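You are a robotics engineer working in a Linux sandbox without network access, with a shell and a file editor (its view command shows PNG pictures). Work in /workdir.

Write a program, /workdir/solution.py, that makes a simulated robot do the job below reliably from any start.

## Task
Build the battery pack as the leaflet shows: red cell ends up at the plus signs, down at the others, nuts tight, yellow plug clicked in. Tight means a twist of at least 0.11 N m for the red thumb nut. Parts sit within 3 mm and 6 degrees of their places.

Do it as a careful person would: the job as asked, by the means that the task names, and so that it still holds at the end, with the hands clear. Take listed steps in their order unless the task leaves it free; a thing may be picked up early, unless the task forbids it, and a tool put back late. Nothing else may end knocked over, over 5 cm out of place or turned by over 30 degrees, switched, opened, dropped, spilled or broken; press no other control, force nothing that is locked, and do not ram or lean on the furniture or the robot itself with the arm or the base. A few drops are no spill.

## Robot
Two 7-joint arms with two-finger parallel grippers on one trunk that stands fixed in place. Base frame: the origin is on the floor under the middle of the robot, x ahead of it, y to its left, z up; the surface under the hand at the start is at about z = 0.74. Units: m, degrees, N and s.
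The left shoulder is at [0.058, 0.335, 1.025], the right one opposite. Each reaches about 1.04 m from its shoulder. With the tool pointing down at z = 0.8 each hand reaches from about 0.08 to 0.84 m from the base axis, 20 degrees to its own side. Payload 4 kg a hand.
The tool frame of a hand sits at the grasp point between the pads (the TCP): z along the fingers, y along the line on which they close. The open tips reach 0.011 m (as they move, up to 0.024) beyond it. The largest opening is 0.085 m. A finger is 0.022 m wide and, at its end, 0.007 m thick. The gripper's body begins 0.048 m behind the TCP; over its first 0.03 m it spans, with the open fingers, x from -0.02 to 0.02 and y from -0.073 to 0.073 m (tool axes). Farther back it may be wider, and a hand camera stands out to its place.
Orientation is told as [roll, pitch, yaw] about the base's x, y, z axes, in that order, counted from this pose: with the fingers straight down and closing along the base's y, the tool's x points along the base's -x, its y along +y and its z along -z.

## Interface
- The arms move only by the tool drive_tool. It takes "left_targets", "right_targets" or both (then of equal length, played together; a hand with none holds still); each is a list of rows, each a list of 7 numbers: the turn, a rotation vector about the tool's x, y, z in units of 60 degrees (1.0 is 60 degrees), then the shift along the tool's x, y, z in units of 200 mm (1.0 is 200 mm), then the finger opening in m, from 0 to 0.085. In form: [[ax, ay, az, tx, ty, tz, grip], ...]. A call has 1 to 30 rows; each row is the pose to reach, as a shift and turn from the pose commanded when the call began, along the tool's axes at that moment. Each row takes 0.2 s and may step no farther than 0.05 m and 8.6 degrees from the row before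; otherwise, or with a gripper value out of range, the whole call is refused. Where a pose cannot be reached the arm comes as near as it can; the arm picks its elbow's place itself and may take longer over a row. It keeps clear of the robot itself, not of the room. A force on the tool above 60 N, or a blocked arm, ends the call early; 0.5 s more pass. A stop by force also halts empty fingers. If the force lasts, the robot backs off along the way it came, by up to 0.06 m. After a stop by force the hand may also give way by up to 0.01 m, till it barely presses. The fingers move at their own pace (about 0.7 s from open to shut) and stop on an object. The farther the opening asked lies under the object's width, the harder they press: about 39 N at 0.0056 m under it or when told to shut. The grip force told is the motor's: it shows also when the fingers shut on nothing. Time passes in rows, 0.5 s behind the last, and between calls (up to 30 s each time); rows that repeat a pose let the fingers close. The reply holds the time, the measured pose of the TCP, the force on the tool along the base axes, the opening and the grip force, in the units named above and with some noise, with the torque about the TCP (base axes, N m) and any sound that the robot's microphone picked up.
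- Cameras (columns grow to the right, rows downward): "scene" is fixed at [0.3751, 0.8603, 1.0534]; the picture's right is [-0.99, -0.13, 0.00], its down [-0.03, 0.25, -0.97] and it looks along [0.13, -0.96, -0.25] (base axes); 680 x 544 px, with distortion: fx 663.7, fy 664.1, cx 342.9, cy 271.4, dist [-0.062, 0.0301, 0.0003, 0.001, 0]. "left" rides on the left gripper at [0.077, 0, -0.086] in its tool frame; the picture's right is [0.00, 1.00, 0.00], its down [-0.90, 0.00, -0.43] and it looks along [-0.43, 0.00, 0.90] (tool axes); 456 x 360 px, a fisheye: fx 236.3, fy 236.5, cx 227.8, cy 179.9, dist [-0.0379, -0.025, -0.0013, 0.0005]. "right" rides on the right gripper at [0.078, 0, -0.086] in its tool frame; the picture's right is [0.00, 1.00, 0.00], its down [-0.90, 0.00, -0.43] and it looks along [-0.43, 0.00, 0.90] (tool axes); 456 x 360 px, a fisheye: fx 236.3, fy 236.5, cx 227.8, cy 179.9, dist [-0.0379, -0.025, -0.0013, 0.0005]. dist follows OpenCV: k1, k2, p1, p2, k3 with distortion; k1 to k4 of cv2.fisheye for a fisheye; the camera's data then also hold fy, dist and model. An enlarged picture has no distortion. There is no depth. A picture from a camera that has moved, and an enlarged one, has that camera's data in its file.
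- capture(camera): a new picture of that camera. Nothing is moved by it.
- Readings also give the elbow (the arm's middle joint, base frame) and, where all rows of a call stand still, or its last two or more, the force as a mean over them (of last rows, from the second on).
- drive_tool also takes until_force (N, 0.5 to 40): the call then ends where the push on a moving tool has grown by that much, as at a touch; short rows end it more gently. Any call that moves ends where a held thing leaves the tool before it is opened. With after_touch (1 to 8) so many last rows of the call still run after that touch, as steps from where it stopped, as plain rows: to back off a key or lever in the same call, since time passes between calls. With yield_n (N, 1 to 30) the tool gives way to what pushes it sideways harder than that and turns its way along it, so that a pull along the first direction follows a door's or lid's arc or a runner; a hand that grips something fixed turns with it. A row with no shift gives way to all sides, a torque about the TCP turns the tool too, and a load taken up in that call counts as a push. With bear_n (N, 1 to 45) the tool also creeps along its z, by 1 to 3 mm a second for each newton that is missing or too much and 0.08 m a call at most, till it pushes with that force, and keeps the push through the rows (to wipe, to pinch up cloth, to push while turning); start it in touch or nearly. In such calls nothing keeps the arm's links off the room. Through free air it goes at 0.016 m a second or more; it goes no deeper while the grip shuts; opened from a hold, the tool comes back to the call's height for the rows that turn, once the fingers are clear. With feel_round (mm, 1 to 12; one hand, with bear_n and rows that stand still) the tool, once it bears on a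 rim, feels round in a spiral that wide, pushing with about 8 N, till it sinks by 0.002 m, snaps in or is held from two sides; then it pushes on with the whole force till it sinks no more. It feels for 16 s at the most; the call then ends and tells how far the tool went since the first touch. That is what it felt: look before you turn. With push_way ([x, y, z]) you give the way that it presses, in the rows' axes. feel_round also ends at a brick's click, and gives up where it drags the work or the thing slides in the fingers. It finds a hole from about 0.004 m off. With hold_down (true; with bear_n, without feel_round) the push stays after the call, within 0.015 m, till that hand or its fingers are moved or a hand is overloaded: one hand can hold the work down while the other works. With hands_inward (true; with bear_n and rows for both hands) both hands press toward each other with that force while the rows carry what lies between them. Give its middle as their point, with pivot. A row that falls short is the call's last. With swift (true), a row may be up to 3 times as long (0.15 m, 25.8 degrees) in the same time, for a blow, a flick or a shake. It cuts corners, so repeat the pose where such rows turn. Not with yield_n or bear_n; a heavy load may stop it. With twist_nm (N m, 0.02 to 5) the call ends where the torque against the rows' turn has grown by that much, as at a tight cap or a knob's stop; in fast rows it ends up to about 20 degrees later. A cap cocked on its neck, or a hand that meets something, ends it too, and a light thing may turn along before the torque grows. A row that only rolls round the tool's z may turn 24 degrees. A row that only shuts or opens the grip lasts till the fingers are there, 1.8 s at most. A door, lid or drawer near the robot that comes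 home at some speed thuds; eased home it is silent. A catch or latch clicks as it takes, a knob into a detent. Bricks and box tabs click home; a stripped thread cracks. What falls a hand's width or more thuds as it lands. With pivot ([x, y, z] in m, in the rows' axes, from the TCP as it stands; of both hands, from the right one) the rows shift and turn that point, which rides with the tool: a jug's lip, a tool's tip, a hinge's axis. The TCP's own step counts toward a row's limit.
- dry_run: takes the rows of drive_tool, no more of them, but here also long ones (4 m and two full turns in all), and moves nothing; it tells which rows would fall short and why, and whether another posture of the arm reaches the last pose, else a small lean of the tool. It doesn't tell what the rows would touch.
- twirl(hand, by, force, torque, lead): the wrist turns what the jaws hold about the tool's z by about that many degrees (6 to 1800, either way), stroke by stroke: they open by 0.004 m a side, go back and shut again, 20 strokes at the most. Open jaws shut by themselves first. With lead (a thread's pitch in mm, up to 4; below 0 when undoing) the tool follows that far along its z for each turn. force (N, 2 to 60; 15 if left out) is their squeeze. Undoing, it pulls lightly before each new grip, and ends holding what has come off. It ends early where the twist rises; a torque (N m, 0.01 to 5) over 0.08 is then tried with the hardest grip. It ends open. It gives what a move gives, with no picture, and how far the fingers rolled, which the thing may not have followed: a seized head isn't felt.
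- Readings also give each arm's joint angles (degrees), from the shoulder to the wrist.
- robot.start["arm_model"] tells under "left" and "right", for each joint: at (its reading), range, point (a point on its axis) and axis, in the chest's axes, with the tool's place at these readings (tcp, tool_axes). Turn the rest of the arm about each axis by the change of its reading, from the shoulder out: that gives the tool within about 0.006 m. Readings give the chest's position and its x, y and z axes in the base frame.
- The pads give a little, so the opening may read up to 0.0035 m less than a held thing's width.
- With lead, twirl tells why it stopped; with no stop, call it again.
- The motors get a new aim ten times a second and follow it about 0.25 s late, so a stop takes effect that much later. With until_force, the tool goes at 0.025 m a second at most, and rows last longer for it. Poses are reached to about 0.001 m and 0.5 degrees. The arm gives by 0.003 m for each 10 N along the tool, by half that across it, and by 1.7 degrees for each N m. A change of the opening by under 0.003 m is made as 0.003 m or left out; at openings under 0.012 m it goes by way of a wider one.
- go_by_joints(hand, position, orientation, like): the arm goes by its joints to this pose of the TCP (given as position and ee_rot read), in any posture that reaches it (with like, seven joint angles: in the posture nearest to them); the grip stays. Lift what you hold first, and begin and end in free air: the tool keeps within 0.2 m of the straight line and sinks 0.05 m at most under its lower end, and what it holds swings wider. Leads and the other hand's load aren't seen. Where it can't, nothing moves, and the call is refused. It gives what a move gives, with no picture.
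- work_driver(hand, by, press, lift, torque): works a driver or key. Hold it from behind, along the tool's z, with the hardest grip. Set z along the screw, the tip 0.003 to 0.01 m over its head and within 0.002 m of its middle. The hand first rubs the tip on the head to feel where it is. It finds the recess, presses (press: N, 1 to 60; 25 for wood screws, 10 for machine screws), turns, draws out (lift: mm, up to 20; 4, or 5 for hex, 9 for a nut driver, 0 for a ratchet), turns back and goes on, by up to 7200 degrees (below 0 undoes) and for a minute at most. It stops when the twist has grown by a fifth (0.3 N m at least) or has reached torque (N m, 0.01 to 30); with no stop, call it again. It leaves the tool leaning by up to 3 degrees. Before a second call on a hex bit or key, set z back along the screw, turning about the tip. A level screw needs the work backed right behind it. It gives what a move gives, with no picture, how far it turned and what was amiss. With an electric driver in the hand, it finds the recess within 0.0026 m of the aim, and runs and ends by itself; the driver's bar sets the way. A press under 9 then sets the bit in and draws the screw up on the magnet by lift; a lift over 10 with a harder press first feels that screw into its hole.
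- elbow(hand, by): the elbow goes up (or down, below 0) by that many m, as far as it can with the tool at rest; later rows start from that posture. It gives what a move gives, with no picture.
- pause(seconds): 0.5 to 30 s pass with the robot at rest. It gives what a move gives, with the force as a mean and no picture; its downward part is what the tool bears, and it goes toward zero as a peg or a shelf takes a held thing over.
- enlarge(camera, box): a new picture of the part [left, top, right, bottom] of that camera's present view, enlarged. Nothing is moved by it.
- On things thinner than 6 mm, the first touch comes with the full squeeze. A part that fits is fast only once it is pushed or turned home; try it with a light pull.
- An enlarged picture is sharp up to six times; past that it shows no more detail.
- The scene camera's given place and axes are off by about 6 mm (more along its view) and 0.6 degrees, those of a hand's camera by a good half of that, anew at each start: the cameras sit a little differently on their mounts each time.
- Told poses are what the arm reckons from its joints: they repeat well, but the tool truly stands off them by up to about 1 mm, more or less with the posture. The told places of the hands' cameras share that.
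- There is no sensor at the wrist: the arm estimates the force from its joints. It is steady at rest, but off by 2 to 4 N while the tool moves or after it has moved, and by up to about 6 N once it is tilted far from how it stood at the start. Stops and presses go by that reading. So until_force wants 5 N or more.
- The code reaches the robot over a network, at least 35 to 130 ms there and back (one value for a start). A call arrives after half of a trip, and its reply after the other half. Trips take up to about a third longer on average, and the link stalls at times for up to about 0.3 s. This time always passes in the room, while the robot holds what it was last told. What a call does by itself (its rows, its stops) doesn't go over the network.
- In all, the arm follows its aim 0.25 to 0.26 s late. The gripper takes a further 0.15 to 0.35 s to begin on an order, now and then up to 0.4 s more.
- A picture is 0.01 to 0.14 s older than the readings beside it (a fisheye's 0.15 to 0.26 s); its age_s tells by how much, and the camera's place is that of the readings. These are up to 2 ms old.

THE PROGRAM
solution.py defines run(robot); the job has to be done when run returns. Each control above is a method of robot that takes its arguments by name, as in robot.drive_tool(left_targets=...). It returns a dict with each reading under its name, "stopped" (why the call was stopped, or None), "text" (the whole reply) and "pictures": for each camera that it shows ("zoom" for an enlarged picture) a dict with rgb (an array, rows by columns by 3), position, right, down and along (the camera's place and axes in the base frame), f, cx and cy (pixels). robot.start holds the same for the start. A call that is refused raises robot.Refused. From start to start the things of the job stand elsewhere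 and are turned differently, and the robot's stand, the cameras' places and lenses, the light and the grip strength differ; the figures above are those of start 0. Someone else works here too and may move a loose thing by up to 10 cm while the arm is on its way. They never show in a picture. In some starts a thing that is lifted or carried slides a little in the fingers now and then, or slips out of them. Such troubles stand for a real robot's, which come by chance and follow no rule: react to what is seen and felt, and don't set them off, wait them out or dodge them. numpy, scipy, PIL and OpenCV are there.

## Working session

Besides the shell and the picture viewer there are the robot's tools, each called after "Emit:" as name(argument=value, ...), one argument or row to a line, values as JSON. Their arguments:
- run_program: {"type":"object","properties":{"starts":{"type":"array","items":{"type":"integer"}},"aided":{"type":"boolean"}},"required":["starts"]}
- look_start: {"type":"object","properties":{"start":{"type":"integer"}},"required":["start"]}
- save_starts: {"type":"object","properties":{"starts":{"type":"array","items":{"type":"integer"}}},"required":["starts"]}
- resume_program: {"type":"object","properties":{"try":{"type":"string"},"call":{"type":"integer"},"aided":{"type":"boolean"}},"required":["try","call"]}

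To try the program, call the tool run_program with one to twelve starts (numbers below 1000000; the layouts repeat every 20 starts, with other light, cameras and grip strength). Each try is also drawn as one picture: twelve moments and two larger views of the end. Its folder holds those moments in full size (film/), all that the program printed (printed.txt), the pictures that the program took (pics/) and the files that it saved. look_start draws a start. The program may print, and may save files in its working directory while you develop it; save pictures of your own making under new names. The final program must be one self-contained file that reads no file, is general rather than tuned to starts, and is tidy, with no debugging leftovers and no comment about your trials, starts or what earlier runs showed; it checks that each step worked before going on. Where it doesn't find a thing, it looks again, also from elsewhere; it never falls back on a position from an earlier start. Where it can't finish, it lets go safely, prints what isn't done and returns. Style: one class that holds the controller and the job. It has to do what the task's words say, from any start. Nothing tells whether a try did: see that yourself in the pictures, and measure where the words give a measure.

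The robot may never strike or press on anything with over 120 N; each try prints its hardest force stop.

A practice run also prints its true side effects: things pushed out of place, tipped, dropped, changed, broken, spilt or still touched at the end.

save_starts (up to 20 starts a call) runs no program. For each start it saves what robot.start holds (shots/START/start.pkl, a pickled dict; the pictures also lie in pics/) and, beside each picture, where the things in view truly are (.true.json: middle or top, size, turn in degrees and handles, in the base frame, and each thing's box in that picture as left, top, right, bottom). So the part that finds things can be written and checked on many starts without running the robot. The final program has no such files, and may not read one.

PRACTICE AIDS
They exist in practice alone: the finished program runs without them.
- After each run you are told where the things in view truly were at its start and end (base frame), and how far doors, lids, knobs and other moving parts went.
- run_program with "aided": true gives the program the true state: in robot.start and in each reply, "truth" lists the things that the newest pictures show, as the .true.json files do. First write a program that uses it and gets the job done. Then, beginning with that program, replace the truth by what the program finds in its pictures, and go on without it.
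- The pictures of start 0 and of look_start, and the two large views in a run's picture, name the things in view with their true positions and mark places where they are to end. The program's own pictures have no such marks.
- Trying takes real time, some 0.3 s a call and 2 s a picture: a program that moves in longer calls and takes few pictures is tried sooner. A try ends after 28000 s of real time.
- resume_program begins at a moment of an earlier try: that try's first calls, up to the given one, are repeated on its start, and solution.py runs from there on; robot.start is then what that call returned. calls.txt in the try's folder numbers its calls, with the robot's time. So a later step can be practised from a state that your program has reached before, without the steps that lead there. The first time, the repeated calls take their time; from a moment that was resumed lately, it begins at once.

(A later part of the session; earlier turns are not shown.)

```bash
cd /workdir && sed -n 1,430p dev/p2_job.py
```

```text
class PackBuilder:
    """Drives the two arms and builds the pack. A step that doesn't work raises RuntimeError."""

    def __init__(self, robot):
        self.robot, self.readings = robot, robot.start
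        self.opening = dict.fromkeys(SIDES, WIDEST)
        self.aim = {hand: self.tool(hand) for hand in SIDES}
        self.held = dict.fromkeys(SIDES)
        self.cameras = {hand: SimpleNamespace(lens=robot.start["pictures"][hand], correction=np.eye(4), gains=1,
                                              mount=inverse(self.tool(hand)) @ told_pose(robot.start["pictures"][hand]))
                        for hand in SIDES}
        self.holder = pose((0.55, 0, BENCH_HEIGHT), turn(-90 * Z))
        self.leaflet = np.zeros((0, 3))
        self.pack = HOLDER_POINTS
        self.plus, self.fitted, self.bumps, self.spilled = [], [], [], set()
        self.snapped = self.over_seat = self.located = False

    # Moving the arms.

    def call(self, control, **arguments):
        reply = getattr(self.robot, control)(**arguments)
        self.readings = {**self.readings, **reply}
        self.snapped |= any(row.startswith("heard") and ("snap" in row or "click" in row)
                            for row in reply["text"].splitlines())
        return reply

    def tool(self, hand):
        axes = Rotation.from_euler("xyz", self.readings[hand + "_ee_rot"], degrees=True).as_matrix()
        return pose(self.readings[hand + "_position"], axes @ DOWN)

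    def height(self, frame):
        return (frame[2, 3] - self.holder[2, 3]) / MM

    def drive(self, hand, path, **options):
        """Runs the tool through the poses and tells whether it was stopped at a touch.

        Rows count from the commanded pose. The tool rests a little off it, so that pose is
        reckoned along and only drawn gently towards the readings.
        """
        for first in range(0, len(path), 30):
            targets = path[first:first + 30]
            steps = [inverse(self.aim[hand]) @ target for target in targets]
            rows = [np.r_[rotation_of(step[:3, :3]) / 60, step[:3, 3] / 0.2, self.opening[hand] * MM].tolist()
                    for step in steps]
            stopped = self.call("drive_tool", **{hand + "_targets": rows}, **options)["stopped"]
            aim, tool = targets[-1], self.tool(hand)
            distance, angle = gap(aim, tool)
            self.aim[hand] = tool if stopped or distance > 1.5 or angle > 0.9 else between(aim, tool, 0.25)
            if stopped and "held thing" in stopped:
                self.call("pause", seconds=0.5)
            self.check_hold(hand)
            if not options and (stopped or distance > 10 or angle > 5):
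                raise RuntimeError(f"the {hand} arm fell short: {stopped or 'it is at its limit'}")
            if stopped:
                return True
        return False

    def move(self, hand, target, step=25, rest=0, **options):
        return self.drive(hand, line(self.aim[hand], target, step) + [target] * rest, **options)

    def settle(self, hand, target):
        for allowed in (0.8, 0.8, 2):
            self.move(hand, target, rest=1)
            distance, angle = gap(self.tool(hand), target)
            if distance < allowed and angle < allowed / 2:
                return
        raise RuntimeError(f"the {hand} hand doesn't reach its place")

    def route(self, hand, target, level):
        """A path to a target on which hand and part cross the bench at a level or above it.

        Large moves and turns are made well in front of the leaflet, and in the lane if a part is held.
        """
        def aloft(tool):
            low = (apply(tool, bulk)[:, 2].min() - self.holder[2, 3]) / MM
            return within_reach(hand, raised(tool, max(level - low, 0)), FULL_REACH)

        def withdrawn(tool):
            across = (inverse(self.holder) @ tool)[1, 3]
            depth = across - PARTS[held.kind].lane * MM if held else max(across, tool[0, 3] - 0.56, 0)
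            return pose(tool[:3, 3] - depth * self.holder[:3, 1], tool[:3, :3])

        held, here, bulk = self.held[hand], self.aim[hand], hand_corners(self.opening[hand])
        step = 22 if held else 40
        if held:
            bulk = np.vstack([bulk, apply(inverse(held.grasp), block(*PARTS[held.kind].extent))])
        if gap(here, self.aim[OTHER[hand]])[0] < 95:
            here = here @ placed(z=-60)
        roll = SIDES[hand] * self.readings[hand + "_joint angles"][6]
        winding = (twist_and_swing(target, middle_twist(hand, target))[0]
                   - twist_and_swing(here, middle_twist(hand, here) - roll)[0])
        out, back = [aloft(here)], [aloft(target)]
        if abs(winding) > 20 or np.linalg.norm((target - here)[:2, 3]) > 70 * MM:
            out, back = out + [withdrawn(out[0])], [withdrawn(back[0])] + back
        stops, points = out + back, [self.aim[hand], here, out[0]]
        for start, end in zip(stops, stops[1:]):
            points += map(aloft, line(start, end, step, winding if start is out[-1] else 0, 7.4))
        legs = [(start, end) for start, end in zip(points, points[1:] + [target]) if max(gap(start, end)) > 0.1]
        return [tool for start, end in legs for tool in line(start, end, step + 6)]

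    def travel(self, hand, target):
        """Goes over everything on the bench. A part is carried gently, and no higher than it has to be."""
        def free(tool):
            return min(clearance(fixtures, tool, held.width),
                       distances(fixtures, tool @ inverse(held.grasp), PARTS[held.kind].extent).min()) > 7

        held, fixtures = self.held[hand], self.fixtures()
        for level in LEVELS if held else LEVELS[-1:]:
            path = self.route(hand, target, level)
            if held and all(free(tool) for tool in path if np.linalg.norm((tool - path[0])[:2, 3]) > 10 * MM):
                break
        self.drive(hand, path + [target] * 3)

    def park(self, hand):
        place = PARKING * [1, SIDES[hand], 1]
        if np.linalg.norm(self.tool(hand)[:3, 3] - place) > 20 * MM:
            self.travel(hand, pose(place, tool_axes(120 * SIDES[hand])))

    def make_room_for(self, hand):
        self.park(OTHER[hand])

    def set_fingers(self, hand, opening):
        self.opening[hand] = opening
        self.drive(hand, [self.aim[hand]])

    def take_hold(self, kind, choice):
        hand = choice.hand
        self.set_fingers(hand, 0)
        if not -4 < self.readings[hand + "_opening"] / MM - choice.width < 2.5:
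            self.set_fingers(hand, choice.width + PLAY)
            self.move(hand, self.aim[hand] @ placed(z=-40))
            raise RuntimeError(f"the {hand} hand missed the {kind}")
        self.held[hand] = SimpleNamespace(kind=kind, width=choice.width, grasp=choice.grasp, troubles=0)

    def check_hold(self, hand):
        held = self.held[hand]
        if held and self.readings[hand + "_opening"] / MM < held.width - 6:
            self.held[hand] = None
            self.spilled.add(held.kind)
            raise RuntimeError(f"the {held.kind} slipped out of the {hand} hand")

    def let_go(self, hand):
        width, self.held[hand] = self.held[hand].width, None
        self.set_fingers(hand, width + PLAY)

    def held_part(self, hand):
        return self.tool(hand) @ inverse(self.held[hand].grasp)

    # Choosing poses.

    def fixtures(self):
        return np.vstack([apply(self.holder, self.pack), self.leaflet, *self.bumps])

    def strain(self, hand, tool, opening, obstacles):
        """How awkward a tool pose is; infinite where it is out of reach or the hand would hit something."""
        reach = stretch(hand, tool)
        if not LEAST_REACH < reach <= FULL_REACH or wrist_bend(hand, tool) > 108:
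            return np.inf
        room = clearance(obstacles, tool, opening)
        middle = middle_twist(hand, tool)
        twist = twist_and_swing(tool, middle)[0]
        return (np.inf if room < -1 else 4 * max(6 - room, 0) + max(reach - EASY_REACH, 0) / MM
                + 0.1 * max(abs(twist - middle) - 100, 0) + 2 * max(abs(twist - middle) - 150, 0))

    def best_grasp(self, hand, options, part, obstacles, later=None):
        """The easiest of the grasps of a part, or None. later(grasp, width) is the cost of what follows."""
        best, least = None, np.inf
        for grasp, width, cost in sorted(options, key=lambda option: option[2]):
            if cost < least:
                cost += self.strain(hand, part @ grasp, width + PLAY, obstacles)
            if cost < least and later:
                cost += later(grasp, width)
            if cost < least:
                best, least = SimpleNamespace(hand=hand, grasp=grasp, width=width, cost=cost), cost
        return best

    def placing(self, hand, kind, seat, grasp, width):
        """The cost of setting a part on its seat with a grasp, and the easier way round to do it."""
        options, fixtures = [], self.fixtures()
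        for yaw in (0, 180):
            option = turned_about(seat, seat[:3, 3], yaw * Z)
            tools = [raised(self.holder @ option @ grasp, above) for above in (0, PARTS[kind].stroke + 4)]
            options.append((sum(self.strain(hand, tool, width + PLAY, fixtures) for tool in tools), option))
        return min(options, key=lambda option: option[0])

    def vantage(self, hand, point, twist, height, slant=0.15):
        """A free tool pose, as near the twist as can be, whose camera looks down on a point."""
        best, fixtures = (np.inf, None), self.fixtures()
        for shift, extra in product((0, 60 * Y, -60 * Y, -70 * X, 120 * Y, -120 * Y), (0, 45, -45, 90, -90, 180)):
            axes = tool_axes(twist + extra)
            eye = point + MM * (height * (Z + slant * axes[:, 0]) + shift)
            tool = within_reach(hand, pose(eye - axes @ self.cameras[hand].mount[:3, 3], axes), about=point)
            cost = 0.1 * (abs(extra) + np.linalg.norm(shift))
            if cost < best[0]:
                best = min(best, (cost + self.strain(hand, tool, WIDEST + 20, fixtures), tool), key=lambda o: o[0])
        if best[1] is None:
            raise RuntimeError(f"the {hand} camera can't be brought over its aim")
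        return best[1]

    # Seeing.

    def view(self, hand, picture):
        camera = self.cameras[hand]
        smooth = cv2.GaussianBlur((picture["rgb"] * camera.gains).astype(np.float32), (0, 0), 0.7)
        view = {**picture, "pose": told_pose(picture) @ camera.correction, "smooth": smooth}
        hands = [(self.tool(side), self.readings[side + "_opening"] / MM) for side in SIDES]
        return {**view, "fingers": finger_mask(view, hands)}

    def capture(self, hand):
        return self.view(hand, self.call("capture", camera=hand)["pictures"][hand])

    def zoom(self, hand, points, margin=10):
        """An enlarged picture of the points."""
        camera = self.cameras[hand]
        pixels = project({**camera.lens, "pose": self.tool(hand) @ camera.mount @ camera.correction}, points)
        size = np.array(camera.lens["rgb"].shape[1::-1])
        low, high = np.clip(pixels.min(0), 0, size), np.clip(pixels.max(0), 0, size)
        half = int(np.clip((high - low).max() / 2 + margin, 38, size.min() / 2))
        middle = np.clip((low + high) / 2, half, size - half).astype(int)
        box = np.r_[middle - half, middle + half].tolist()
        return self.view(hand, self.call("enlarge", camera=hand, box=box)["pictures"]["zoom"])

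    def close_ups(self, hand, kind, part):
        """Enlarged pictures of a part: one, or one for each half of a long part."""
        (start, end), width, heights = PARTS[kind].extent
        spans = [(start, 0), (0, end)] if end - start > 100 else [(start, end)]
        return [self.zoom(hand, apply(part, block(span, width, heights))) for span in spans]

    def plan_view(self, view, height, hidden_by=()):
        """A wide picture laid on a level over the bench, and where it shows that level."""
        level = raised(self.holder, height)
        pixels = project(view, apply(level, PLAN))
        seen = ((pixels[..., 1] > 1) & (pixels[..., 1] < FINGER_ROW)
                & (np.linalg.norm(pixels - [view["cx"], view["cy"]], axis=2) < IMAGE_RADIUS)).astype(np.uint8)
        eye = apply(inverse(level), view["pose"][:3, 3])
        for points in hidden_by:
            points = apply(inverse(level), points)
            points = points[points[:, 2] < 0.9 * eye[2]]
            shadow = eye + (points - eye) * (eye[2] / (eye[2] - points[:, 2:]))
            corners = np.round((shadow - PLAN[0, 0])[:, :2] / MM / PLAN_STEP).astype(np.int32)
            cv2.fillConvexPoly(seen, cv2.convexHull(corners), 0)
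        return sample(view["smooth"], pixels), seen > 0

    def bench_view(self, view, height, hidden_by=None):
        """A plan view without the leaflet, and without the pack or the given pieces of it."""
        pieces = [self.pack[self.pack[:, 2] > 7 * MM]] if hidden_by is None else hidden_by
        rgb, seen = self.plan_view(view, height, [self.leaflet] + [apply(self.holder, piece) for piece in pieces])
        return rgb, ~grown(~seen, 3)

    def spot(self, view, kind):
        """Rough poses of what may be loose parts of a kind in a wide picture.

        One that has fallen may lie on the pack, and show larger or smaller than usual.
        """
        spec, hidden_by, leeway = PARTS[kind], None, (1, 1)
        if kind in self.spilled and kind != "frame":
            hidden_by = [apply(seat, block(*spec.extent)) for name, seat in self.fitted if name == kind]
            hidden_by, leeway = hidden_by + [SOCKET_SHAPE[0][0]], (0.2, 3)
        rgb, seen = self.bench_view(view, spec.seen_at, hidden_by)
        if kind == "frame":
            place, score = match_frame(rgb, seen)
            return [self.holder @ place] if score > 0.1 else []
        guesses, red = [], (likeness(rgb, "red") > 0.5) & seen
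        for points, own in blobs((likeness(rgb, spec.colour) > 0.5) & seen):
            area, middle, yaw = len(points) * PLAN_STEP ** 2, points.mean(0), long_way(points)
            if leeway[0] * spec.area[0] < area < leeway[1] * spec.area[1]:
                red_end = PLAN[red & grown(own, 9)][:, :2] / MM
                if kind == "cell" and len(red_end):
                    yaw = np.degrees(np.arctan2(*(red_end.mean(0) - middle)[::-1]))
                guesses.append(placed(*middle, spec.lies_at, yaw) @ placed(x=-spec.middle))
        return [self.holder @ guess for guess in sorted(guesses, key=lambda guess: np.linalg.norm(guess[:2, 3]))]

    def clutter(self, view, kind=None, part=None):
        """Points on the tops of the coloured things in a wide picture, apart from one part."""
        rgb, seen = self.bench_view(view, 11)
        found = [self.fixtures()]
        for colour, top in CLUTTER_HEIGHTS.items():
            for points, _ in blobs((likeness(rgb, colour) > 0.5) & seen):
                points = apply(self.holder, MM * np.c_[points, np.full(len(points), top)])
                if part is not None and (colour != "wood" or len(points) * PLAN_STEP ** 2 < 700):
                    points = points[beside(points, kind, part) > 6]
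                found.append(points[::2])
        return np.vstack(found)

    def fit_loose(self, views, kind, guess, doubts=(0,)):
        """The pose near a guess of a part that lies still, and the share of its outline that fits."""
        spec = PARTS[kind]
        starts = (guess @ placed(spec.middle, yaw=doubt) @ placed(x - spec.middle, y, 0, yaw)
                  for (x, y, yaw), doubt in product(NUDGES, doubts))
        return best_fit(views, spec.shape, starts, (6, 6, spec.rise, 3, 3, 3))

    def fit_fallen(self, views, kind, guess):
        """Like fit_loose, for a part that may lie any way up and on top of other things."""
        spec, best = PARTS[kind], (None, 0)
        middle = MM * np.array([spec.middle, 0, np.mean(spec.extent[2])])
        centre = apply(guess, middle)
        sight = views[0]["pose"][:3, 3] - centre
        places = [centre + MM * (1.6 * np.array([x, y, 0]) + rise * sight / sight[2])
                  for (x, y, yaw), rise in product(NUDGES, (0, 25, 55)) if not yaw]
        for stance in (np.zeros(3), *spec.stances):
            yaws = range(0, 360, 45) if kind in ("nut", "plug") else (0, 180)
            starts = (pose(place, guess[:3, :3] @ turn(yaw * Z) @ turn(stance)) @ pose(-middle)
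                      for place, yaw in product(places, yaws))
            start, _ = best_fit(views[:1], spec.shape, starts, (6, 6, 10, 3, 3, 3), reaches=(30, 20, 12, 6, 4, 3))
            best = max(best, fit(views, spec.shape, start, [6] * 6), key=lambda result: result[1])
        part, quality = best
        if quality and not shows_face(views, kind, part):
            part, quality = fit(views, spec.shape, turned_about(part, apply(part, middle), 180 * part[:3, 0]), [6] * 6)
            quality = max(quality, best[1])
        return part, quality

    def measure_held(self, hand):
        """Finds how the held part sits in the fingers; it may have slid or swung between them."""
        held, tool = self.held[hand], self.tool(hand)
        expected, pads = self.held_part(hand), apply(tool, 15 * MM * Z)
        starts = (raised(turned_about(expected, pads, swing * tool[:3, 1]), -slide)
                  for swing, slide in product((0, 12, -12, 30, -30), (0, 4, 8, -4, 13)))
        part, quality = best_fit(self.close_ups(hand, held.kind, expected), PARTS[held.kind].shape, starts,
                                 (3, 1, 3, 0.7, 5, 0.7), tool[:3, :3])
        if quality < FAIR_FIT:
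            raise RuntimeError(f"the {held.kind} can't be made out in the {hand} hand")
        held.grasp = inverse(part) @ tool
        return part

    # Getting to know the bench.

    def balance_colours(self, hand):
        """Makes the bench round the holder a plain grey, and returns the picture that this was judged by."""
        view = self.capture(hand)
        rgb, seen = self.plan_view(view, 0)
        near = (np.abs(PLAN[..., 0]) < 300 * MM) & (np.abs(PLAN[..., 1]) < 120 * MM)
        self.cameras[hand].gains *= BENCH_BRIGHTNESS / np.median(rgb[seen & near], axis=0)
        return self.view(hand, view)

    def find_holder(self):
        self.make_room_for("right")
        for x, y, lean in ((0.46, -0.03, 15), (0.52, -0.2, 20), (0.46, 0.14, 20), (0.38, -0.03, 0)):
            self.travel("right", pose((x, y, 1.03), tool_axes(0, -lean)))
            rgb, seen = self.plan_view(self.capture("right"), 12)
            place, score = match_holder(rgb, seen & (apply(self.holder, PLAN)[..., 0] < 0.84))
            if score > HOLDER_SCORE:
                self.holder = self.holder @ place
                return
        raise RuntimeError("the holder wasn't found")

    def study_front(self):
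        """Reads the signs and finds the leaflet. Tells for each pocket whether it has a plus sign."""
        for side, back, height in ((0, 55, 240), (50, 70, 270), (-50, 40, 220)):
            place = apply(self.holder, MM * np.array([side, -back, height]))
            self.travel("right", within_reach("right", pose(place, tool_axes(heading(self.holder) + 90, -27))))
            view = self.balance_colours("right")
            rgb, seen = self.plan_view(view, 12)
            place, score = match_holder(rgb, seen & (np.linalg.norm(PLAN, axis=2) < 180 * MM))
            if score < HOLDER_SCORE:
                continue
            self.holder = self.holder @ place
            leaflet = self.find_leaflet(view)
            face = self.zoom("right", apply(self.holder, block((-85, 85), (-18, -18), (5, 25))))
            signs = [project(face, apply(self.holder, block((x - 7, x + 7), (-18, -18), (5, 25), 1))) for x in POCKETS]
            plus = [likeness(sample(face["smooth"], sign[None]), "red").mean() > 0.08 for sign in signs]
            if leaflet is not None and sum(plus) == 3:
                self.leaflet = apply(leaflet, LEAFLET_POINTS)
                return plus
        raise RuntimeError("the signs or the leaflet weren't made out")

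    def find_leaflet(self, view):
        """The middle of the leaflet's foot, from its two large blue drawings, or None."""
        def patches(height):
            rgb, seen = self.plan_view(view, height)
            return [points.mean(0) for points, _ in blobs((likeness(rgb, "blue") > 0.5) & seen)
                    if len(points) * PLAN_STEP ** 2 > 1200]

        best, drawn = (330, None), (LEAFLET_DRAWINGS[1] - LEAFLET_DRAWINGS[0])[:2]
        for left, right in product(*map(patches, LEAFLET_DRAWINGS[:, 2])):
            yaw = np.degrees(np.arctan2(*(right - left)[::-1]) - np.arctan2(*drawn[::-1]))
            foot = placed(*(left + right) / 2, 0, yaw) @ placed(*-LEAFLET_DRAWINGS.mean(0)[:2])
            distance, angle = gap(foot, placed(y=LEAFLET_DISTANCE))
            oddness = distance + 6 * angle + 6 * abs(np.linalg.norm(right - left) - np.linalg.norm(drawn))
            if oddness < best[0]:
                best = oddness, self.holder @ foot
        return best[1]

    def contacts(self, view):
        """The contacts that are in plain sight: their places on the holder and their pixels."""
        warmth = view["smooth"][..., 0] - view["smooth"][..., 2]
        count, labels = cv2.connectedComponents((likeness(view["smooth"], "copper") > 0.5).astype(np.uint8))
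        patches = [labels == label for label in range(1, count) if np.sum(labels == label) > 100]
        for x in POCKETS:
            rim = apply(self.holder, ring(x, CONTACT_HEIGHT, 5.1))
            sight, expected = view["pose"][:3, 3] - rim.mean(0), project(view, rim).astype(np.float32)
            area = cv2.contourArea(expected)
            for patch in patches if sight[2] > 0.89 * np.linalg.norm(sight) else ():
                rows, columns = np.nonzero(cv2.dilate(patch.astype(np.uint8), np.ones((7, 7))))
                weights = np.clip((warmth[rows, columns] / np.median(warmth[patch]) - 0.15) / 0.7, 0, 1)
                pixel = np.average(np.c_[columns, rows], 0, weights)
                if 0.8 < weights.sum() / area < 1.15 and np.linalg.norm(pixel - expected.mean(0)) < 1.3 * area ** 0.5:
                    yield MM * np.array([x, 0, CONTACT_HEIGHT]), pixel

    def calibrate(self, hand):
        """Finds the camera's true place on the hand, and the holder's on the bench, from views all round it."""
        def errors(change):
            correction, place = pose(MM * change[:3], turn(change[3:6])), holder @ placed(*change[6:])
            misses = [(project({**view, "pose": told_pose(view) @ correction}, apply(place, point)) - pixel)
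                      / view["f"] * 800 for view, point, pixel in sightings]
            return np.r_[np.ravel(misses), change[:3] / 4, change[3:6] / 0.4, (place[2, 3] - BENCH_HEIGHT) / MM / 2]

        self.make_room_for(hand)
        holder, sightings, change = self.holder, [], np.zeros(10)
        camera = self.cameras[hand]
        for twist, along, across, height, lean in CALIBRATION_VIEWS:
            point = apply(self.holder, MM * np.array([along, across, CONTACT_HEIGHT]))
            tool = self.vantage(hand, point, heading(self.holder) + 90 + twist * SIDES[hand], height)
            self.travel(hand, turned_about(tool, point, -lean * Y) if tool[2, 2] < -0.99 else tool)
            if not sightings:
                self.balance_colours(hand)
            view = self.zoom(hand, apply(self.holder, block((-72, 72), (-8, 8), (10, 10))))
            sightings += [(view, point, pixel) for point, pixel in self.contacts(view)]
            if len(sightings) > 3:
                change = least_squares(errors, change, loss="soft_l1").x
                camera.correction = pose(MM * change[:3], turn(change[3:6]))
                self.holder = holder @ placed(*change[6:])
        if len(sightings) < 16 or np.median(np.abs(errors(change))) > 1.5:
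            raise RuntimeError(f"the {hand} camera couldn't be calibrated")

    def locate(self, hand, kind, seat):
        """Measures anew where the holder is, by its studs or its socket. It can shift a little in its nest."""
        features = {"plug": SOCKET_SHAPE, "nut": [STUD_SHAPE[int(seat[0, 3] > 0)]]}.get(kind, STUD_SHAPE)
        self.make_room_for(hand)
```

```bash
cd /workdir && sed -n 431,840p dev/p2_job.py
```

```text
        for aside in (-38, -45, -55) if self.held[hand] else (0, -20, -35):
            views = []
            for cloud, _, _ in features:
                top = apply(self.holder, [cloud[:, 0].mean(), aside * MM, max(cloud[:, 2].max(), 70 * MM)])
                self.travel(hand, self.vantage(hand, top, 90 * SIDES[hand], 170, slant=0))
                views.append(self.zoom(hand, apply(self.holder, cloud)))
            slack = (2, 2, 0.01, 0.01, 0.01, 1 if len(features) > 1 else 0.01)
            holder, quality = fit(views, features, self.holder, slack, reaches=(20, 12, 6, 4, 3))
            if quality > FAIR_FIT:
                self.holder, self.located = holder, True
                return
        raise RuntimeError("the holder couldn't be measured")

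    # Fetching parts.

    def search(self, kind):
        """Looks round the bench and yields each loose part of a kind, with the things round it.

        After a fall it begins at the holder, where the part would be in the way.
        """
        tried = []
        for hand in sorted(SIDES, key=lambda hand: hand != PARTS[kind].side):
            for x, y in sorted(SURVEY_SPOTS[hand], key=lambda spot: kind in self.spilled and abs(spot[0])):
                self.make_room_for(hand)
                self.travel(hand, self.vantage(hand, apply(self.holder, (x * MM, y * MM, 0)), 90 * SIDES[hand], 370))
                for guess in self.spot(self.capture(hand), kind):
                    if all(gap(guess, other)[0] > 15 for other in tried):
                        tried.append(guess)
                        found = self.examine(hand, kind, guess)
                        if found:
                            yield found

    def examine(self, hand, kind, guess):
        """Measures a part from close above, if need be from two sides. It may have been moved since it was spotted."""
        spec, twist = PARTS[kind], 90 * SIDES[hand]
        height = 290 if spec.extent == BAR["extent"] else 210
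        for _ in range(2):
            self.travel(hand, self.vantage(hand, guess[:3, 3], twist, height))
            wide = self.capture(hand)
            part = min(self.spot(wide, kind), key=lambda part: gap(part, guess)[0], default=None)
            if part is None or gap(part, guess)[0] > 130:
                return None
            moved, guess = gap(part, guess)[0] > 35, part
            if not moved:
                break
        corners = apply(guess, block(*spec.extent))
        views = [self.zoom(hand, corners)]
        part, quality = self.fit_loose(views, kind, guess, spec.doubts)
        if quality < (SURE_FIT if kind in self.spilled else GOOD_FIT) or not shows_face(views, kind, part):
            views = [self.zoom(hand, corners, 45)]
            self.travel(hand, self.vantage(hand, guess[:3, 3], twist, height, slant=0.48))
            part, quality = self.fit_fallen(views + [self.zoom(hand, corners, 55)], kind, guess)
        if quality < FAIR_FIT:
            return None
        centre = apply(inverse(self.holder) @ part, MM * np.mean(spec.extent, axis=1))
        if np.linalg.norm(self.pack - centre, axis=1).min() < 4 * MM:
            return None
        return SimpleNamespace(kind=kind, part=levelled(kind, part), obstacles=self.clutter(wide, kind, part))

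    def pick(self, found, choice):
        """Takes a part up, after a last look from just above it unless the pack is in the way of that."""
        hand, kind = choice.hand, found.kind
        self.make_room_for(hand)
        self.opening[hand] = choice.width + PLAY
        self.travel(hand, within_reach(hand, raised(found.part @ choice.grasp, 50), FULL_REACH))
        part, quality = self.fit_loose(self.close_ups(hand, kind, found.part), kind, found.part)
        if quality < FAIR_FIT or gap(part, found.part)[0] > 6:
            if beside(apply(self.holder, self.pack), kind, found.part).min() > 20:
                raise RuntimeError(f"the {kind} is no longer where it was")
            part = found.part
        self.close_on(kind, levelled(kind, part) if tilt(kind, found.part) <= SLIGHT_TILT else part, choice)
        self.move(hand, within_reach(hand, raised(self.aim[hand], 25), FULL_REACH), step=10)

    def close_on(self, kind, part, choice):
        """Comes down over a part and grips it. What the fingers meet on the way is kept clear of from then on."""
        hand, target = choice.hand, part @ choice.grasp
        over = within_reach(hand, raised(target, 20), FULL_REACH + 2 * MM)
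        if not self.move(hand, over, step=5, until_force=10):
            self.settle(hand, over)
            self.move(hand, target, step=4, until_force=10)
        if gap(self.tool(hand), target)[0] > 3:
            outside, tip = self.opening[hand] / 2 + 4, fingertip(self.opening[hand])
            self.bumps.append(apply(self.tool(hand), block((-7, 7), (-outside, outside), (tip, tip))))
            raise RuntimeError(f"the {hand} hand met something on its way to the {kind}")
        self.take_hold(kind, choice)

    def fetch(self, hand, kind, later=None, stance=np.eye(4)):
        """Takes up a part in its grip for assembly, after righting it or moving it to a better spot if need be."""
        def direct(part, obstacles):
            grips = GRIPS[kind][:1] if tilt(kind, part) <= SLIGHT_TILT else []
            return self.best_grasp(hand, grasps(grips, stance), part, obstacles, later)

        for _ in range(5):
            for found in self.search(kind):
                choice = direct(found.part, found.obstacles)
                if choice:
                    return self.pick(found, choice)
                if self.relay(found, direct):
                    break
            else:
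                break
        self.bumps = []
        raise RuntimeError(f"no {kind} was found that can be picked up")

    def relay(self, found, direct):
        """Moves a part to a free spot in front of the holder, as far upright as it can be turned on the way."""
        def awry(grasp, width):
            return righted(kind, grasp, width)[0]

        def later(spot, obstacles):
            next_choice = direct(levelled(kind, spot), obstacles)
            return next_choice.cost if next_choice else np.inf

        kind, part = found.kind, found.part
        options = list(chain(pinches(kind, part), grasps(GRIPS[kind] if tilt(kind, part) <= SLIGHT_TILT else [])))
        choices = [self.best_grasp(hand, options, part, found.obstacles, awry) for hand in SIDES]
        choice = min(filter(None, choices), key=lambda choice: choice.cost, default=None)
        spot = self.free_spot(choice.hand, kind, choice, later, part) if choice else None
        if spot is None:
            return False
        self.pick(found, choice)
        self.put_down(choice.hand, spot)
        return True

    def free_spot(self, hand, kind, hold, later=None, part=None):
        """Where in front of the holder a part can be put down with a hold, or None.

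        later(spot, obstacles) is the cost of what follows if it is upright there, and part is where
        it lies now. If it isn't upright yet, the hand is left room to lean along the lane.
        """
        self.make_room_for(hand)
        self.travel(hand, self.vantage(hand, apply(self.holder, (0, LANE * MM, 0)), 0, 330))
        view = self.capture(hand)
        rgb, seen = self.bench_view(view, 5)
        unsafe = apply(raised(self.holder, 10), PLAN[::3, ::3][(~seen | (rgb.mean(2) < 70))[::3, ::3]])
        obstacles, rest = self.clutter(view, kind, part), righted(kind, hold.grasp, hold.width)[1]
        best, blocked, upright = (np.inf, None), np.vstack([obstacles, unsafe]), tilt(kind, rest) <= SLIGHT_TILT
        for x, y in sorted(product(range(-240, 241, 30), range(-75, -136, -20)), key=lambda spot: np.hypot(*spot)):
            for yaw in (0, 180, 90, 270) if upright else (0, 180):
                spot = self.holder @ placed(x, y, 0, yaw) @ rest
                if best[0] > 12 and beside(blocked, kind, spot).min() > 20:
                    cost = self.strain(hand, spot @ hold.grasp, hold.width + PLAY, obstacles)
                    if later and upright and cost < best[0]:
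                        cost += later(spot, obstacles)
                    if cost < best[0]:
                        best = cost, spot
        return best[1]

    def put_down(self, hand, spot):
        held = self.held[hand]
        self.travel(hand, within_reach(hand, raised(spot @ held.grasp, 25), FULL_REACH))
        self.move(hand, raised(spot @ held.grasp, -5), step=3, until_force=8)
        self.move(hand, raised(self.aim[hand], 1))
        self.let_go(hand)
        self.spilled.add(held.kind)
        self.move(hand, raised(self.aim[hand], 40))

    def set_aside(self, hand):
        held = self.held[hand]
        spot = self.free_spot(hand, held.kind, held)
        if spot is None:
            raise RuntimeError(f"there is no room to put the {held.kind} down")
        self.put_down(hand, spot)

    def fetch_upright(self, kind, seat):
        """The left hand picks a part up and offers it to the right, which takes the end that is to be on top."""
        def later(grasp, width):
            return self.placing("right", kind, seat, grasp, width)[0]

        stance = REVERSED if seat[2, 0] < 0 else np.eye(4)
        options = list(grasps([TAKING_GRIPS[kind]], stance @ inverse(UPRIGHT)))
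        obstacles, offers = np.vstack([self.fixtures(), apply(self.holder, LOOSE_THINGS)]), []
        for height in (65, 80, 100, 135):
            meeting = self.holder @ placed(0, LANE, height) @ pose(axes=turn(-45 * Y)) @ stance
            taking = self.best_grasp("right", options, meeting, obstacles, later)
            offers += [(taking.cost + 0.3 * height, meeting, taking)] if taking else []
        if not offers:
            raise RuntimeError(f"the {kind}'s place is out of reach")
        _, meeting, taking = min(offers, key=lambda offer: offer[0])
        if not self.held["left"]:
            self.fetch("left", kind, stance=stance)
        self.park("right")
        self.travel("left", meeting @ self.held["left"].grasp)
        part = self.measure_held("left")
        self.opening["right"] = taking.width + 18
        self.travel("right", part @ taking.grasp @ placed(z=-70))
        self.move("right", part @ taking.grasp @ placed(z=-35), rest=3)
        starts = (raised(part, rise) for rise in (0, 3, -3, -7))
        part, quality = best_fit(self.close_ups("right", kind, part), PARTS[kind].shape, starts, (2, 2, 2, 2, 2, 2))
        self.check_hold("left")
        if quality < FAIR_FIT:
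            raise RuntimeError(f"the right hand doesn't see the offered {kind}")
        target = part @ taking.grasp
        self.settle("right", target @ placed(z=-22))
        if self.move("right", target, step=4, until_force=10):
            raise RuntimeError(f"the right hand met something on its way to the offered {kind}")
        self.check_hold("left")
        self.take_hold(kind, taking)
        self.let_go("left")
        self.park("left")

    # Assembling.

    def fitter(self, kind, seat):
        """The hand that sets a part. A nut is turned by the left hand where that reaches it well."""
        top = self.holder @ seat @ next(grasps(GRIPS["nut"]))[0]
        by_left = kind == "nut" and stretch("left", top) < max(stretch("right", top), EASY_REACH)
        return "left" if by_left else "right"

    def line_up(self, hand, kind, seat):
        """Measures the held part in front of its seat, and brings it to just above where it meets the pack."""
        held, spec = self.held[hand], PARTS[kind]
        if kind == "nut":
            goal = raised(self.holder @ seat, spec.thread)
            goal = turned_about(goal, goal[:3, 3], (120 * SIDES[hand] - twist_and_swing(goal @ held.grasp, 0)[0]) * Z)
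            goal = within_reach(hand, goal @ held.grasp, FULL_REACH, goal[:3, 3]) @ inverse(held.grasp)
        else:
            goal = self.holder @ self.placing(hand, kind, seat, held.grasp, held.width)[1]
        hovering = raised(goal, spec.stroke + 14)
        in_lane, close_by = (pose(y * MM * self.holder[:3, 1]) @ hovering for y in (spec.lane, -42))
        self.make_room_for(hand)
        self.travel(hand, within_reach(hand, in_lane @ held.grasp, FULL_REACH))
        self.measure_held(hand)
        target = goal @ held.grasp
        if clearance(self.fixtures(), target, held.width + PLAY) < -4:
            raise RuntimeError(f"the {kind} sits askew in the {hand} hand")
        self.over_seat, self.located = True, False
        self.move(hand, close_by @ held.grasp, step=15)
        over = within_reach(hand, hovering @ held.grasp, FULL_REACH)
        path = line(self.aim[hand], over, 5) + line(over, raised(target, spec.stroke + 5), 5)
        if self.drive(hand, path, until_force=12):
            raise RuntimeError(f"something is in the way of the {kind}")
        self.settle(hand, raised(target, spec.stroke + 3))
        return goal

    def push_home(self, hand, goal):
        """Lowers the held part to its goal. Where it sticks the hand pushes, on a rim after feeling round."""
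        def short():
            return self.height(self.held_part(hand)) - self.height(goal)

        kind, spec = self.held[hand].kind, PARTS[self.held[hand].kind]
        self.snapped = False
        self.move(hand, raised(goal @ self.held[hand].grasp, -3), step=3, until_force=10)
        for force in spec.pushes:
            if short() < 2.8 and (kind != "plug" or self.snapped):
                return
            options = {"bear_n": force, "push_way": (-self.aim[hand][2, :3]).tolist()}
            if short() > spec.stroke - spec.lead_in:
                self.drive(hand, [self.aim[hand]] * 2, feel_round=2.5, **options)
            else:
                self.drive(hand, [self.aim[hand]] * 15, **options)
            self.aim[hand] = self.tool(hand)
        if short() > 2.8:
            self.move(hand, raised(self.aim[hand], spec.stroke + 5 - short()), step=3)
            raise RuntimeError(f"the {kind} doesn't go into its seat")

    def tighten(self, hand):
        """Takes the nut anew by its middle if it has shifted in the fingers, and screws it down."""
        nut, tool = self.held_part(hand), self.tool(hand)
        centred = nut[:3, 3] + next(grasps(GRIPS["nut"]))[0][2, 3] * Z
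        centred = within_reach(hand, pose(centred, tool_axes(twist_and_swing(tool, 0)[0])), FULL_REACH, nut[:3, 3])
        distance, angle = gap(tool, centred)
        if distance > 1.5 or angle > 2:
            self.let_go(hand)
            self.settle(hand, centred)
        self.held[hand] = None
        for _ in range(5):
            stopped = self.call("twirl", hand=hand, by=1800, lead=THREAD_PITCH, torque=TIGHTENING_TORQUE)["stopped"]
            tight = "torque asked for" in (stopped or "")
            if tight:
                break
        self.aim[hand] = self.tool(hand)
        self.set_fingers(hand, 30)
        if not tight:
            raise RuntimeError("the nut doesn't get tight")

    def find_at_seat(self, hand, kind, seat):
        """The pose of a part in or over its seat, and whether it sits right; None if no such part shows.

        Sideways there is more leeway, because the holder can shift a little in its nest.
        """
        spec, goal = PARTS[kind], self.holder @ seat
        starts = (raised(goal, above) for above in np.arange(0, spec.stroke + spec.thread + 3, 4))
        part, quality = best_fit(self.close_ups(hand, kind, goal), spec.shows, starts, (1, 1, 3, 1.5, 1.5, 2),
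                                 reaches=(16, 8, 4, 3))
        if quality < (GOOD_FIT if kind in ("frame", "nut") else FAIR_FIT):
            return None, False
        points = np.vstack([points for points, _, facing in spec.shows if facing is None or goal[2, :3] @ facing > 0])
        return part, np.all(np.abs(apply(part, points) - apply(goal, points)) < MM * np.array([5, 5, 3.2]))

    def look_over_seat(self, hand, kind, seat):
        """Like find_at_seat, but from places chosen for it."""
        for twist, height in ((90, 190), (150, 170), (30, 170)):
            above = apply(self.holder, [seat[0, 3], 0, max(seat[2, 3], 60 * MM)])
            self.travel(hand, self.vantage(hand, above, twist * SIDES[hand], height))
            part, seated = self.find_at_seat(hand, kind, seat)
            if part is not None:
                break
        return part, seated

    def retake(self, hand, kind, seat):
        """Grips a part that was left in or over its seat. Gives its goal, or None if it isn't there."""
        part, _ = self.look_over_seat(hand, kind, seat)
        if part is None:
            return None
        goal = raised(self.holder @ seat, PARTS[kind].thread)
        rise = self.height(part) - self.height(goal)
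        standing = pose(part[:3, 3], goal[:3, :3])
        grip, stance = (TAKING_GRIPS[kind], inverse(pose(axes=seat[:3, :3]))) if kind in TAKING_GRIPS else (
            GRIPS[kind][0], np.eye(4))
        choice = self.best_grasp(hand, grasps([grip], stance), standing, self.fixtures())
        if choice is None:
            raise RuntimeError(f"the {kind} can't be gripped where it is")
        self.opening[hand] = choice.width + PLAY
        self.travel(hand, within_reach(hand, raised(standing @ choice.grasp, 45), FULL_REACH))
        self.close_on(kind, standing, choice)
        return raised(standing, -max(rise, 0))

    def install(self, kind, seat):
        """Brings a part to its seat, fastens it and looks whether it sits right."""
        hand, goal = self.fitter(kind, seat), None
        if self.over_seat and not self.held[hand]:
            goal = self.retake(hand, kind, seat)
        if goal is None:
            self.over_seat = False
            if not self.located:
                self.locate(hand, kind, seat)
            if not self.held[hand] and kind in TAKING_GRIPS:
                self.fetch_upright(kind, seat)
            elif not self.held[hand] and kind == "nut":
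                self.fetch(hand, kind)
            elif not self.held[hand]:
                self.fetch(hand, kind, lambda grasp, width: self.placing(hand, kind, seat, grasp, width)[0])
            goal = self.line_up(hand, kind, seat)
        self.push_home(hand, goal)
        if kind == "nut":
            self.tighten(hand)
        else:
            self.let_go(hand)
        self.move(hand, within_reach(hand, raised(self.aim[hand], 45), FULL_REACH), step=10, rest=3)
        if not (self.find_at_seat(hand, kind, seat)[1] or self.look_over_seat(hand, kind, seat)[1]):
            raise RuntimeError(f"the {kind} isn't seen in its seat")

    def recover(self, giving_up=False):
        """After a mishap: a hold that has failed twice is given up, so that the part is taken anew."""
        if all(self.held.values()):
            self.let_go("left")
        for hand, held in self.held.items():
            if held:
                held.troubles += 1
                if held.troubles > 1 or giving_up:
                    self.over_seat = False
                    self.set_aside(hand)

    def attempt(self, action, *arguments):
        """Runs an action and tells whether it worked."""
        try:
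            action(*arguments)
        except (RuntimeError, self.robot.Refused) as trouble:
            print(f"Trouble: {trouble}.")
            return False
        return True

    def complete(self, kind, seat):
        self.over_seat, self.bumps = False, []
        for _ in range(ATTEMPTS):
            if self.attempt(self.install, kind, seat):
                self.fitted.append((kind, seat))
                self.pack = np.vstack([self.pack, apply(seat, block(*PARTS[kind].extent, 6))])
                return True
            self.attempt(self.recover)
        return False

    def prepare(self):
        """Finds the holder, reads its signs and calibrates the cameras."""
        self.find_holder()
        self.plus = self.study_front()
        self.calibrate("right")
        holder = self.holder
        self.calibrate("left")
        self.holder = holder

    def steps(self):
        """The leaflet's steps: each part with its seat in the holder's frame."""
        red_up, red_down = placed(z=CONTACT_HEIGHT + 21) @ UPRIGHT, placed(z=CONTACT_HEIGHT + 21.8) @ UPRIGHT @ REVERSED
        return ([("cell", placed(x) @ red_up) for x, plus in zip(POCKETS, self.plus) if plus]
                + [("cell", placed(x) @ red_down) for x, plus in zip(POCKETS, self.plus) if not plus]
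                + [("frame", placed(z=FRAME_SEAT))]
                + [("link", placed(x, 0, LINK_SEAT)) for x in POCKETS.reshape(3, 2).mean(1)]
                + [("cover", placed(z=COVER_SEAT))]
                + [("nut", placed(x, 0, NUT_SEAT)) for x in STUDS]
                + [("plug", placed(SOCKET, 0, SOCKET_TOP) @ UPRIGHT)])

    def build(self):
        if self.attempt(self.prepare) or self.attempt(self.prepare):
            steps = self.steps()
            while steps and self.complete(*steps[0]):
                del steps[0]
            print("Not fitted: " + ", ".join(kind for kind, _ in steps) + "." if steps else "The pack is built.")
        else:
            print("Nothing is fitted: the holder couldn't be measured.")
        self.attempt(self.recover, True)
        for hand in SIDES:
            self.attempt(self.park, hand)


def run(robot):
    PackBuilder(robot).build()
```

```bash
cd /workdir && cat dev/exp_drop.py dev/tail.py dev/build.py; ls runs; ls runs/* | head -40
```

```text
# forced drops (practice only) + truth log
import random
NAMES = {'cell': 'green cell', 'frame': 'grey cell frame', 'link': 'copper link', 'cover': 'blue pack cover', 'nut': 'red thumb nut', 'plug': 'yellow arming plug'}
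P_DROP, GO_ON = {'cell': .6, 'frame': .8, 'link': .8, 'cover': .8, 'nut': 1, 'plug': 1}, True
Dev0 = Dev
class Dev(Dev0):
    fuse = None; kind = None; known = set()
    def complete(s, kind, seat):
        s.kind = kind; s.fuse = None
        if random.random() < P_DROP[kind]:
            s.which = random.choice(['left', 'right']) if kind in TAKING_GRIPS else None
            s.fuse = random.uniform(20, 135) if s.which == 'right' else random.uniform(50, 430)
        ok = super().complete(kind, seat); s.fuse = None
        if not ok: log('FAILED', kind); s.attempt(s.recover, True)
        return ok or (GO_ON and kind != 'cell')
    def tell(s, r):
        for t in r.get('truth') or []:
            key = (t['name'], *[round(c * 200) for c in t['centre']], round(t.get('tilt', 0) / 8))
            if key not in s.known and t['name'] == NAMES.get(s.kind) and not any(s.held.values()):
                log('   TRUE', t['name'], (apply(inverse(s.holder), t['centre']) / MM).round(), 'yaw', round(t['yaw'] - heading(s.holder)), 'tilt', t.get('tilt'), t.get('foot_top_z'))
            s.known.add(key)
    def call(s, control, **a):
        h = 'left' if 'left_targets' in a else 'right'
        if control == 'drive_tool' and 'bear_n' not in a and s.held[h] and s.fuse is not None and s.which in (None, h) and not all(s.held.values()):
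            rows = a[h + '_targets']; inv = inverse(s.held[h].grasp)
            at = lambda r: inverse(s.holder) @ s.aim[h] @ pose(np.array(r[3:6]) * .2, turn(np.array(r[:3]) * 60)) @ inv
            P = np.array([at(r)[:3, 3] for r in [[0] * 7] + rows]) / MM; way = np.cumsum(np.linalg.norm(np.diff(P, axis=0), axis=1))
            if s.fuse < way[-1]:
                k = max(int(np.searchsorted(way, s.fuse)) - 1, 0); s.fuse = None; rows = [list(r) for r in (rows + [rows[-1]] * 4)[:min(k + 4, 30)]]
                for r in rows[k:]: r[6] = (s.held[h].width + 6) * MM
                log('DROP', s.held[h].kind, h, fmt(at(rows[min(k + 1, 29)])))
                super().call(control, **{h + '_targets': rows})
                r = super().call(control, **{h + '_targets': [[0] * 7] * 6}); held = s.held[h]; s.held[h] = None
                s.tell(super().call('capture', camera='scene')); s.views[s.n] = {'gains': 1, 'hands': []}; s.held[h] = held
                return {**r, 'stopped': 'dropped'}
            s.fuse -= way[-1]
        r = super().call(control, **a); s.tell(r)
        return r
ATTEMPTS = 4
_loud = print
def print(*a, **k):
    if 'file' in k or not a[0].startswith('Trouble'): return _loud(*a, **k)
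    _print('PRINT', *a, file=LOG)


# ---- DEV ----
import pickle, os, sys, time, traceback
np.set_printoptions(precision=2, suppress=True, linewidth=200)
LOG = open('log.txt', 'w', buffering=1)
def log(*a): print(*a, file=LOG)
def fmt(T): return '[%s | %s]' % (' '.join('%.2f' % v for v in T[:3, 3] / MM), ' '.join('%.1f' % v for v in rotation_of(T[:3, :3])))
DEV = None
_fit = fit
def fit(views, shape, start, slack, axes=np.eye(3), reaches=(24, 16, 8, 4, 3)):
    r = _fit(views, shape, start, slack, axes, reaches)
    who = sys._getframe(1).f_code.co_name
    if who != 'best_fit': note(who, views, shape, start, slack, axes, reaches, r, 1)
    return r
def note(who, views, shape, start, slack, axes, reaches, r, count):
    name = next((k for k, p in PARTS.items() if any(shape[0] is piece for piece in p.shape + p.shows)), 'feat')
    log('   fit', who, name, [v['n'] for v in views], 'x%d q %.2f' % (count, r[1]), fmt(r[0]), 'd', fmt(inverse(start) @ r[0]))
    DEV.fits.append((who, name, [v['n'] for v in views], shape, start, slack, axes, reaches, r))
_best_fit = best_fit
def best_fit(views, shape, starts, slack, axes=np.eye(3), reaches=(24, 16, 8, 4, 3)):
    used = []
    def each():
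        for s in starts: used.append(s); yield s
    r = _best_fit(views, shape, each(), slack, axes, reaches)
    f = sys._getframe(1); who = f.f_code.co_name
    if who == 'fit_loose': who = f.f_back.f_code.co_name
    note(who, views, shape, used[0], slack, axes, reaches, r, len(used))
    return r
_print = print
def print(*a, **k):
    if 'file' in k: return _print(*a, **k)
    _print(*a, **k); _print('PRINT', *a, file=LOG)
class Dev(PackBuilder):
    def __init__(s, robot):
        global DEV; DEV = s
        s.n = 0; s.fits = []; s.views = {}; s.states = {}
        super().__init__(robot)
    def call(s, control, **a):
        s.n += 1; r = super().call(control, **a)
        odd = [l for l in r['text'].split('\n') if l and not l.startswith(('left_', 'right_', 'chest', 't:')) and 'allow a turn' not in l]
        if control not in ('capture', 'enlarge'):
            h = a.get('hand') or ('left' if 'left_targets' in a else 'right')
            f = sys._getframe(1); names = []
            while f and f.f_code.co_name not in ('build', 'run', 'install', 'attempt'): names.append(f.f_code.co_name); f = f.f_back
            if f is None or True: log('%d t%.0f' % (s.n, r['t']), '<'.join(n for n in dict.fromkeys(names) if n not in ('call', 'drive', 'move', '<lambda>', 'make_room_for', 'prepare'))[:34], h[0], len(a.get(h + '_targets', [])), (np.array(r[h + '_position']) * 1000).round(1), r[h + '_ee_rot'], 'F', r[h + '_contact_force'], 'T', r[h + '_torque'], 'o%.1f' % (r[h + '_opening'] * 1000), 'j4 %.0f j7 %.0f' % (r[h + '_joint angles'][3], r[h + '_joint angles'][6]), [o[:400] for o in odd] or '')
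        return r
    def view(s, hand, picture):
        v = super().view(hand, picture); v['n'] = s.n
        s.views[s.n] = {**{k: x for k, x in v.items() if k not in ('smooth', 'rgb', 'fingers')}, 'hand': hand, 'hands': [(s.tool(h), s.readings[h + '_opening'] / MM) for h in SIDES], 'gains': np.array(s.cameras[hand].gains), 'tool': s.tool(hand), 'holder': s.holder, 'leaflet': s.leaflet, 'pack': s.pack}
        return v
    def settle(s, hand, target):
        try: super().settle(hand, target)
        finally: log('   settled %.2f mm %.2f deg' % gap(s.tool(hand), target))
    def calibrate(s, hand):
        try: super().calibrate(hand)
        finally: log('CAL', hand, fmt(s.cameras[hand].correction), 'holder', fmt(s.holder), s.cameras[hand].gains)
    def pick(s, found, choice):
        log('PICK', found.kind, fmt(found.part), choice.hand, 'cost %.1f' % choice.cost, fmt(choice.grasp @ pose(axes=DOWN))); super().pick(found, choice)
    def spot(s, view, kind):
        r = super().spot(view, kind); log('   spot', kind, view['n'], [fmt(g) for g in r]); return r
    def measure_held(s, hand, *a, **k):
        r = super().measure_held(hand, *a, **k); log('   held', fmt(pose(axes=DOWN) @ inverse(s.held[hand].grasp))); return r
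    def push_home(s, hand, goal):
        try: super().push_home(hand, goal)
        finally:
            if s.held[hand]: log('   short %.2f' % (s.height(s.held_part(hand)) - s.height(goal)), 'snapped', s.snapped)
    def find_at_seat(s, *a):
        r = super().find_at_seat(*a); log('   seated', r[1]); return r
    def complete(s, kind, seat):
        s.states[s.n] = pickle.dumps(dict(aim=s.aim, opening=s.opening, held=s.held, holder=s.holder, leaflet=s.leaflet, pack=s.pack, plus=s.plus, cams={h: (c.correction, c.gains, c.mount, {k: (v if k != 'rgb' else v.shape) for k, v in c.lens.items()}) for h, c in s.cameras.items()}, index=next(i for i, (k, q) in enumerate(PackBuilder.steps(s)) if k == kind and np.allclose(q, seat))))
        log('=== STEP', kind, fmt(seat), 'after call', s.n, 't %.0f cpu %.0f' % (s.readings['t'], time.process_time())); return super().complete(kind, seat)
    def prepare(s):
        s.first = 0
        if not RESUME: return super().prepare()
        st = pickle.loads(RESUME[1]); s.n = RESUME[0]; s.first = st['index']; s.plus = st.get('plus', [True, False] * 3)
        for k in ('aim', 'opening', 'held', 'holder', 'leaflet', 'pack'): setattr(s, k, st[k])
        for h, (c, g, m, lens) in st['cams'].items(): s.cameras[h] = SimpleNamespace(correction=c, gains=g, mount=m, lens={**lens, 'rgb': np.zeros(lens['rgb'])})
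    def steps(s): return super().steps()[s.first:STOP]
def run(robot):
    if RESUME:
        lens = dict(position=np.zeros(3), right=X, down=Y, along=Z)
        robot.start['pictures'] = {h: lens for h in SIDES}
    d = Dev(robot)
    try: d.build()
    except Exception: log(traceback.format_exc()); raise
    finally: pickle.dump((d.views, d.fits, d.states), open('dev.pkl', 'wb'))
"""python3 dev/build.py [final] [stop=N] [resume=RUN:CALL]"""
import sys,pickle,glob
opt=dict(a.split('=') if '=' in a else (a,1) for a in sys.argv[1:])
s=open('dev/p1_geo.py').read()+open('dev/p2_job.py').read()
if 'final' not in opt:
    res=None
    if 'resume' in opt:
        r,c=opt['resume'].split(':'); st=pickle.load(open(glob.glob(f'runs/{r}*/dev.pkl')[0],'rb'))[2]; res=(int(c),st[int(c)])
    s+=open('dev/tail.py').read()+(open('dev/exp_%s.py'%opt['exp']).read() if 'exp' in opt else '')+'\nSTOP=%r\nRESUME=%r\n'%(int(opt['stop']) if 'stop' in opt else None,res)
open('solution.py','w').write(s)
compile(s,'solution.py','exec')
002_start0
003_start0
004_start0
005_start0
006_start0
007_start0
008_start0
009_start0
010_start0
011_start101
011_start106
011_start109
011_start112
012_start201
012_start202
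012_start203
012_start204
012_start205
012_start207
012_start208
012_start209
012_start211
012_start214
012_start216
012_start217
013_start205
013_start209
runs/002_start0:
calls.txt
film.png
printed.txt
solution.py

runs/003_start0:
calls.txt
film.png
printed.txt
solution.py

runs/004_start0:
calls.txt
film.png
printed.txt
solution.py
z00_holder.pkl
z01_holder.pkl
z02_holder.pkl
z03_holder.pkl
z04_holder.pkl
z05_holder.pkl
z06_holder.pkl
z07_holder.pkl
z08_holder.pkl
z09_holder.pkl
z10_holder.pkl
z11_holder.pkl
z12_holder.pkl
z13_holder.pkl
z14_holder.pkl
z15_holder.pkl
z16_holder.pkl
z17_holder.pkl
z18_holder.pkl
z19_holder.pkl
z20_frame.pkl
z21_frame.pkl
z22_frame.pkl
```

```bash
cd /workdir && cp -r dev dev_ctx6_backup && python3 dev/build.py && tail -3 solution.py && df -h /workdir | tail -1 && du -sh runs pics shots && nproc
```

```text
STOP=None
RESUME=None
/dev/vda        252G  2.3G   79G   3% /
803M	runs
4.0K	pics
60M	shots
2
```

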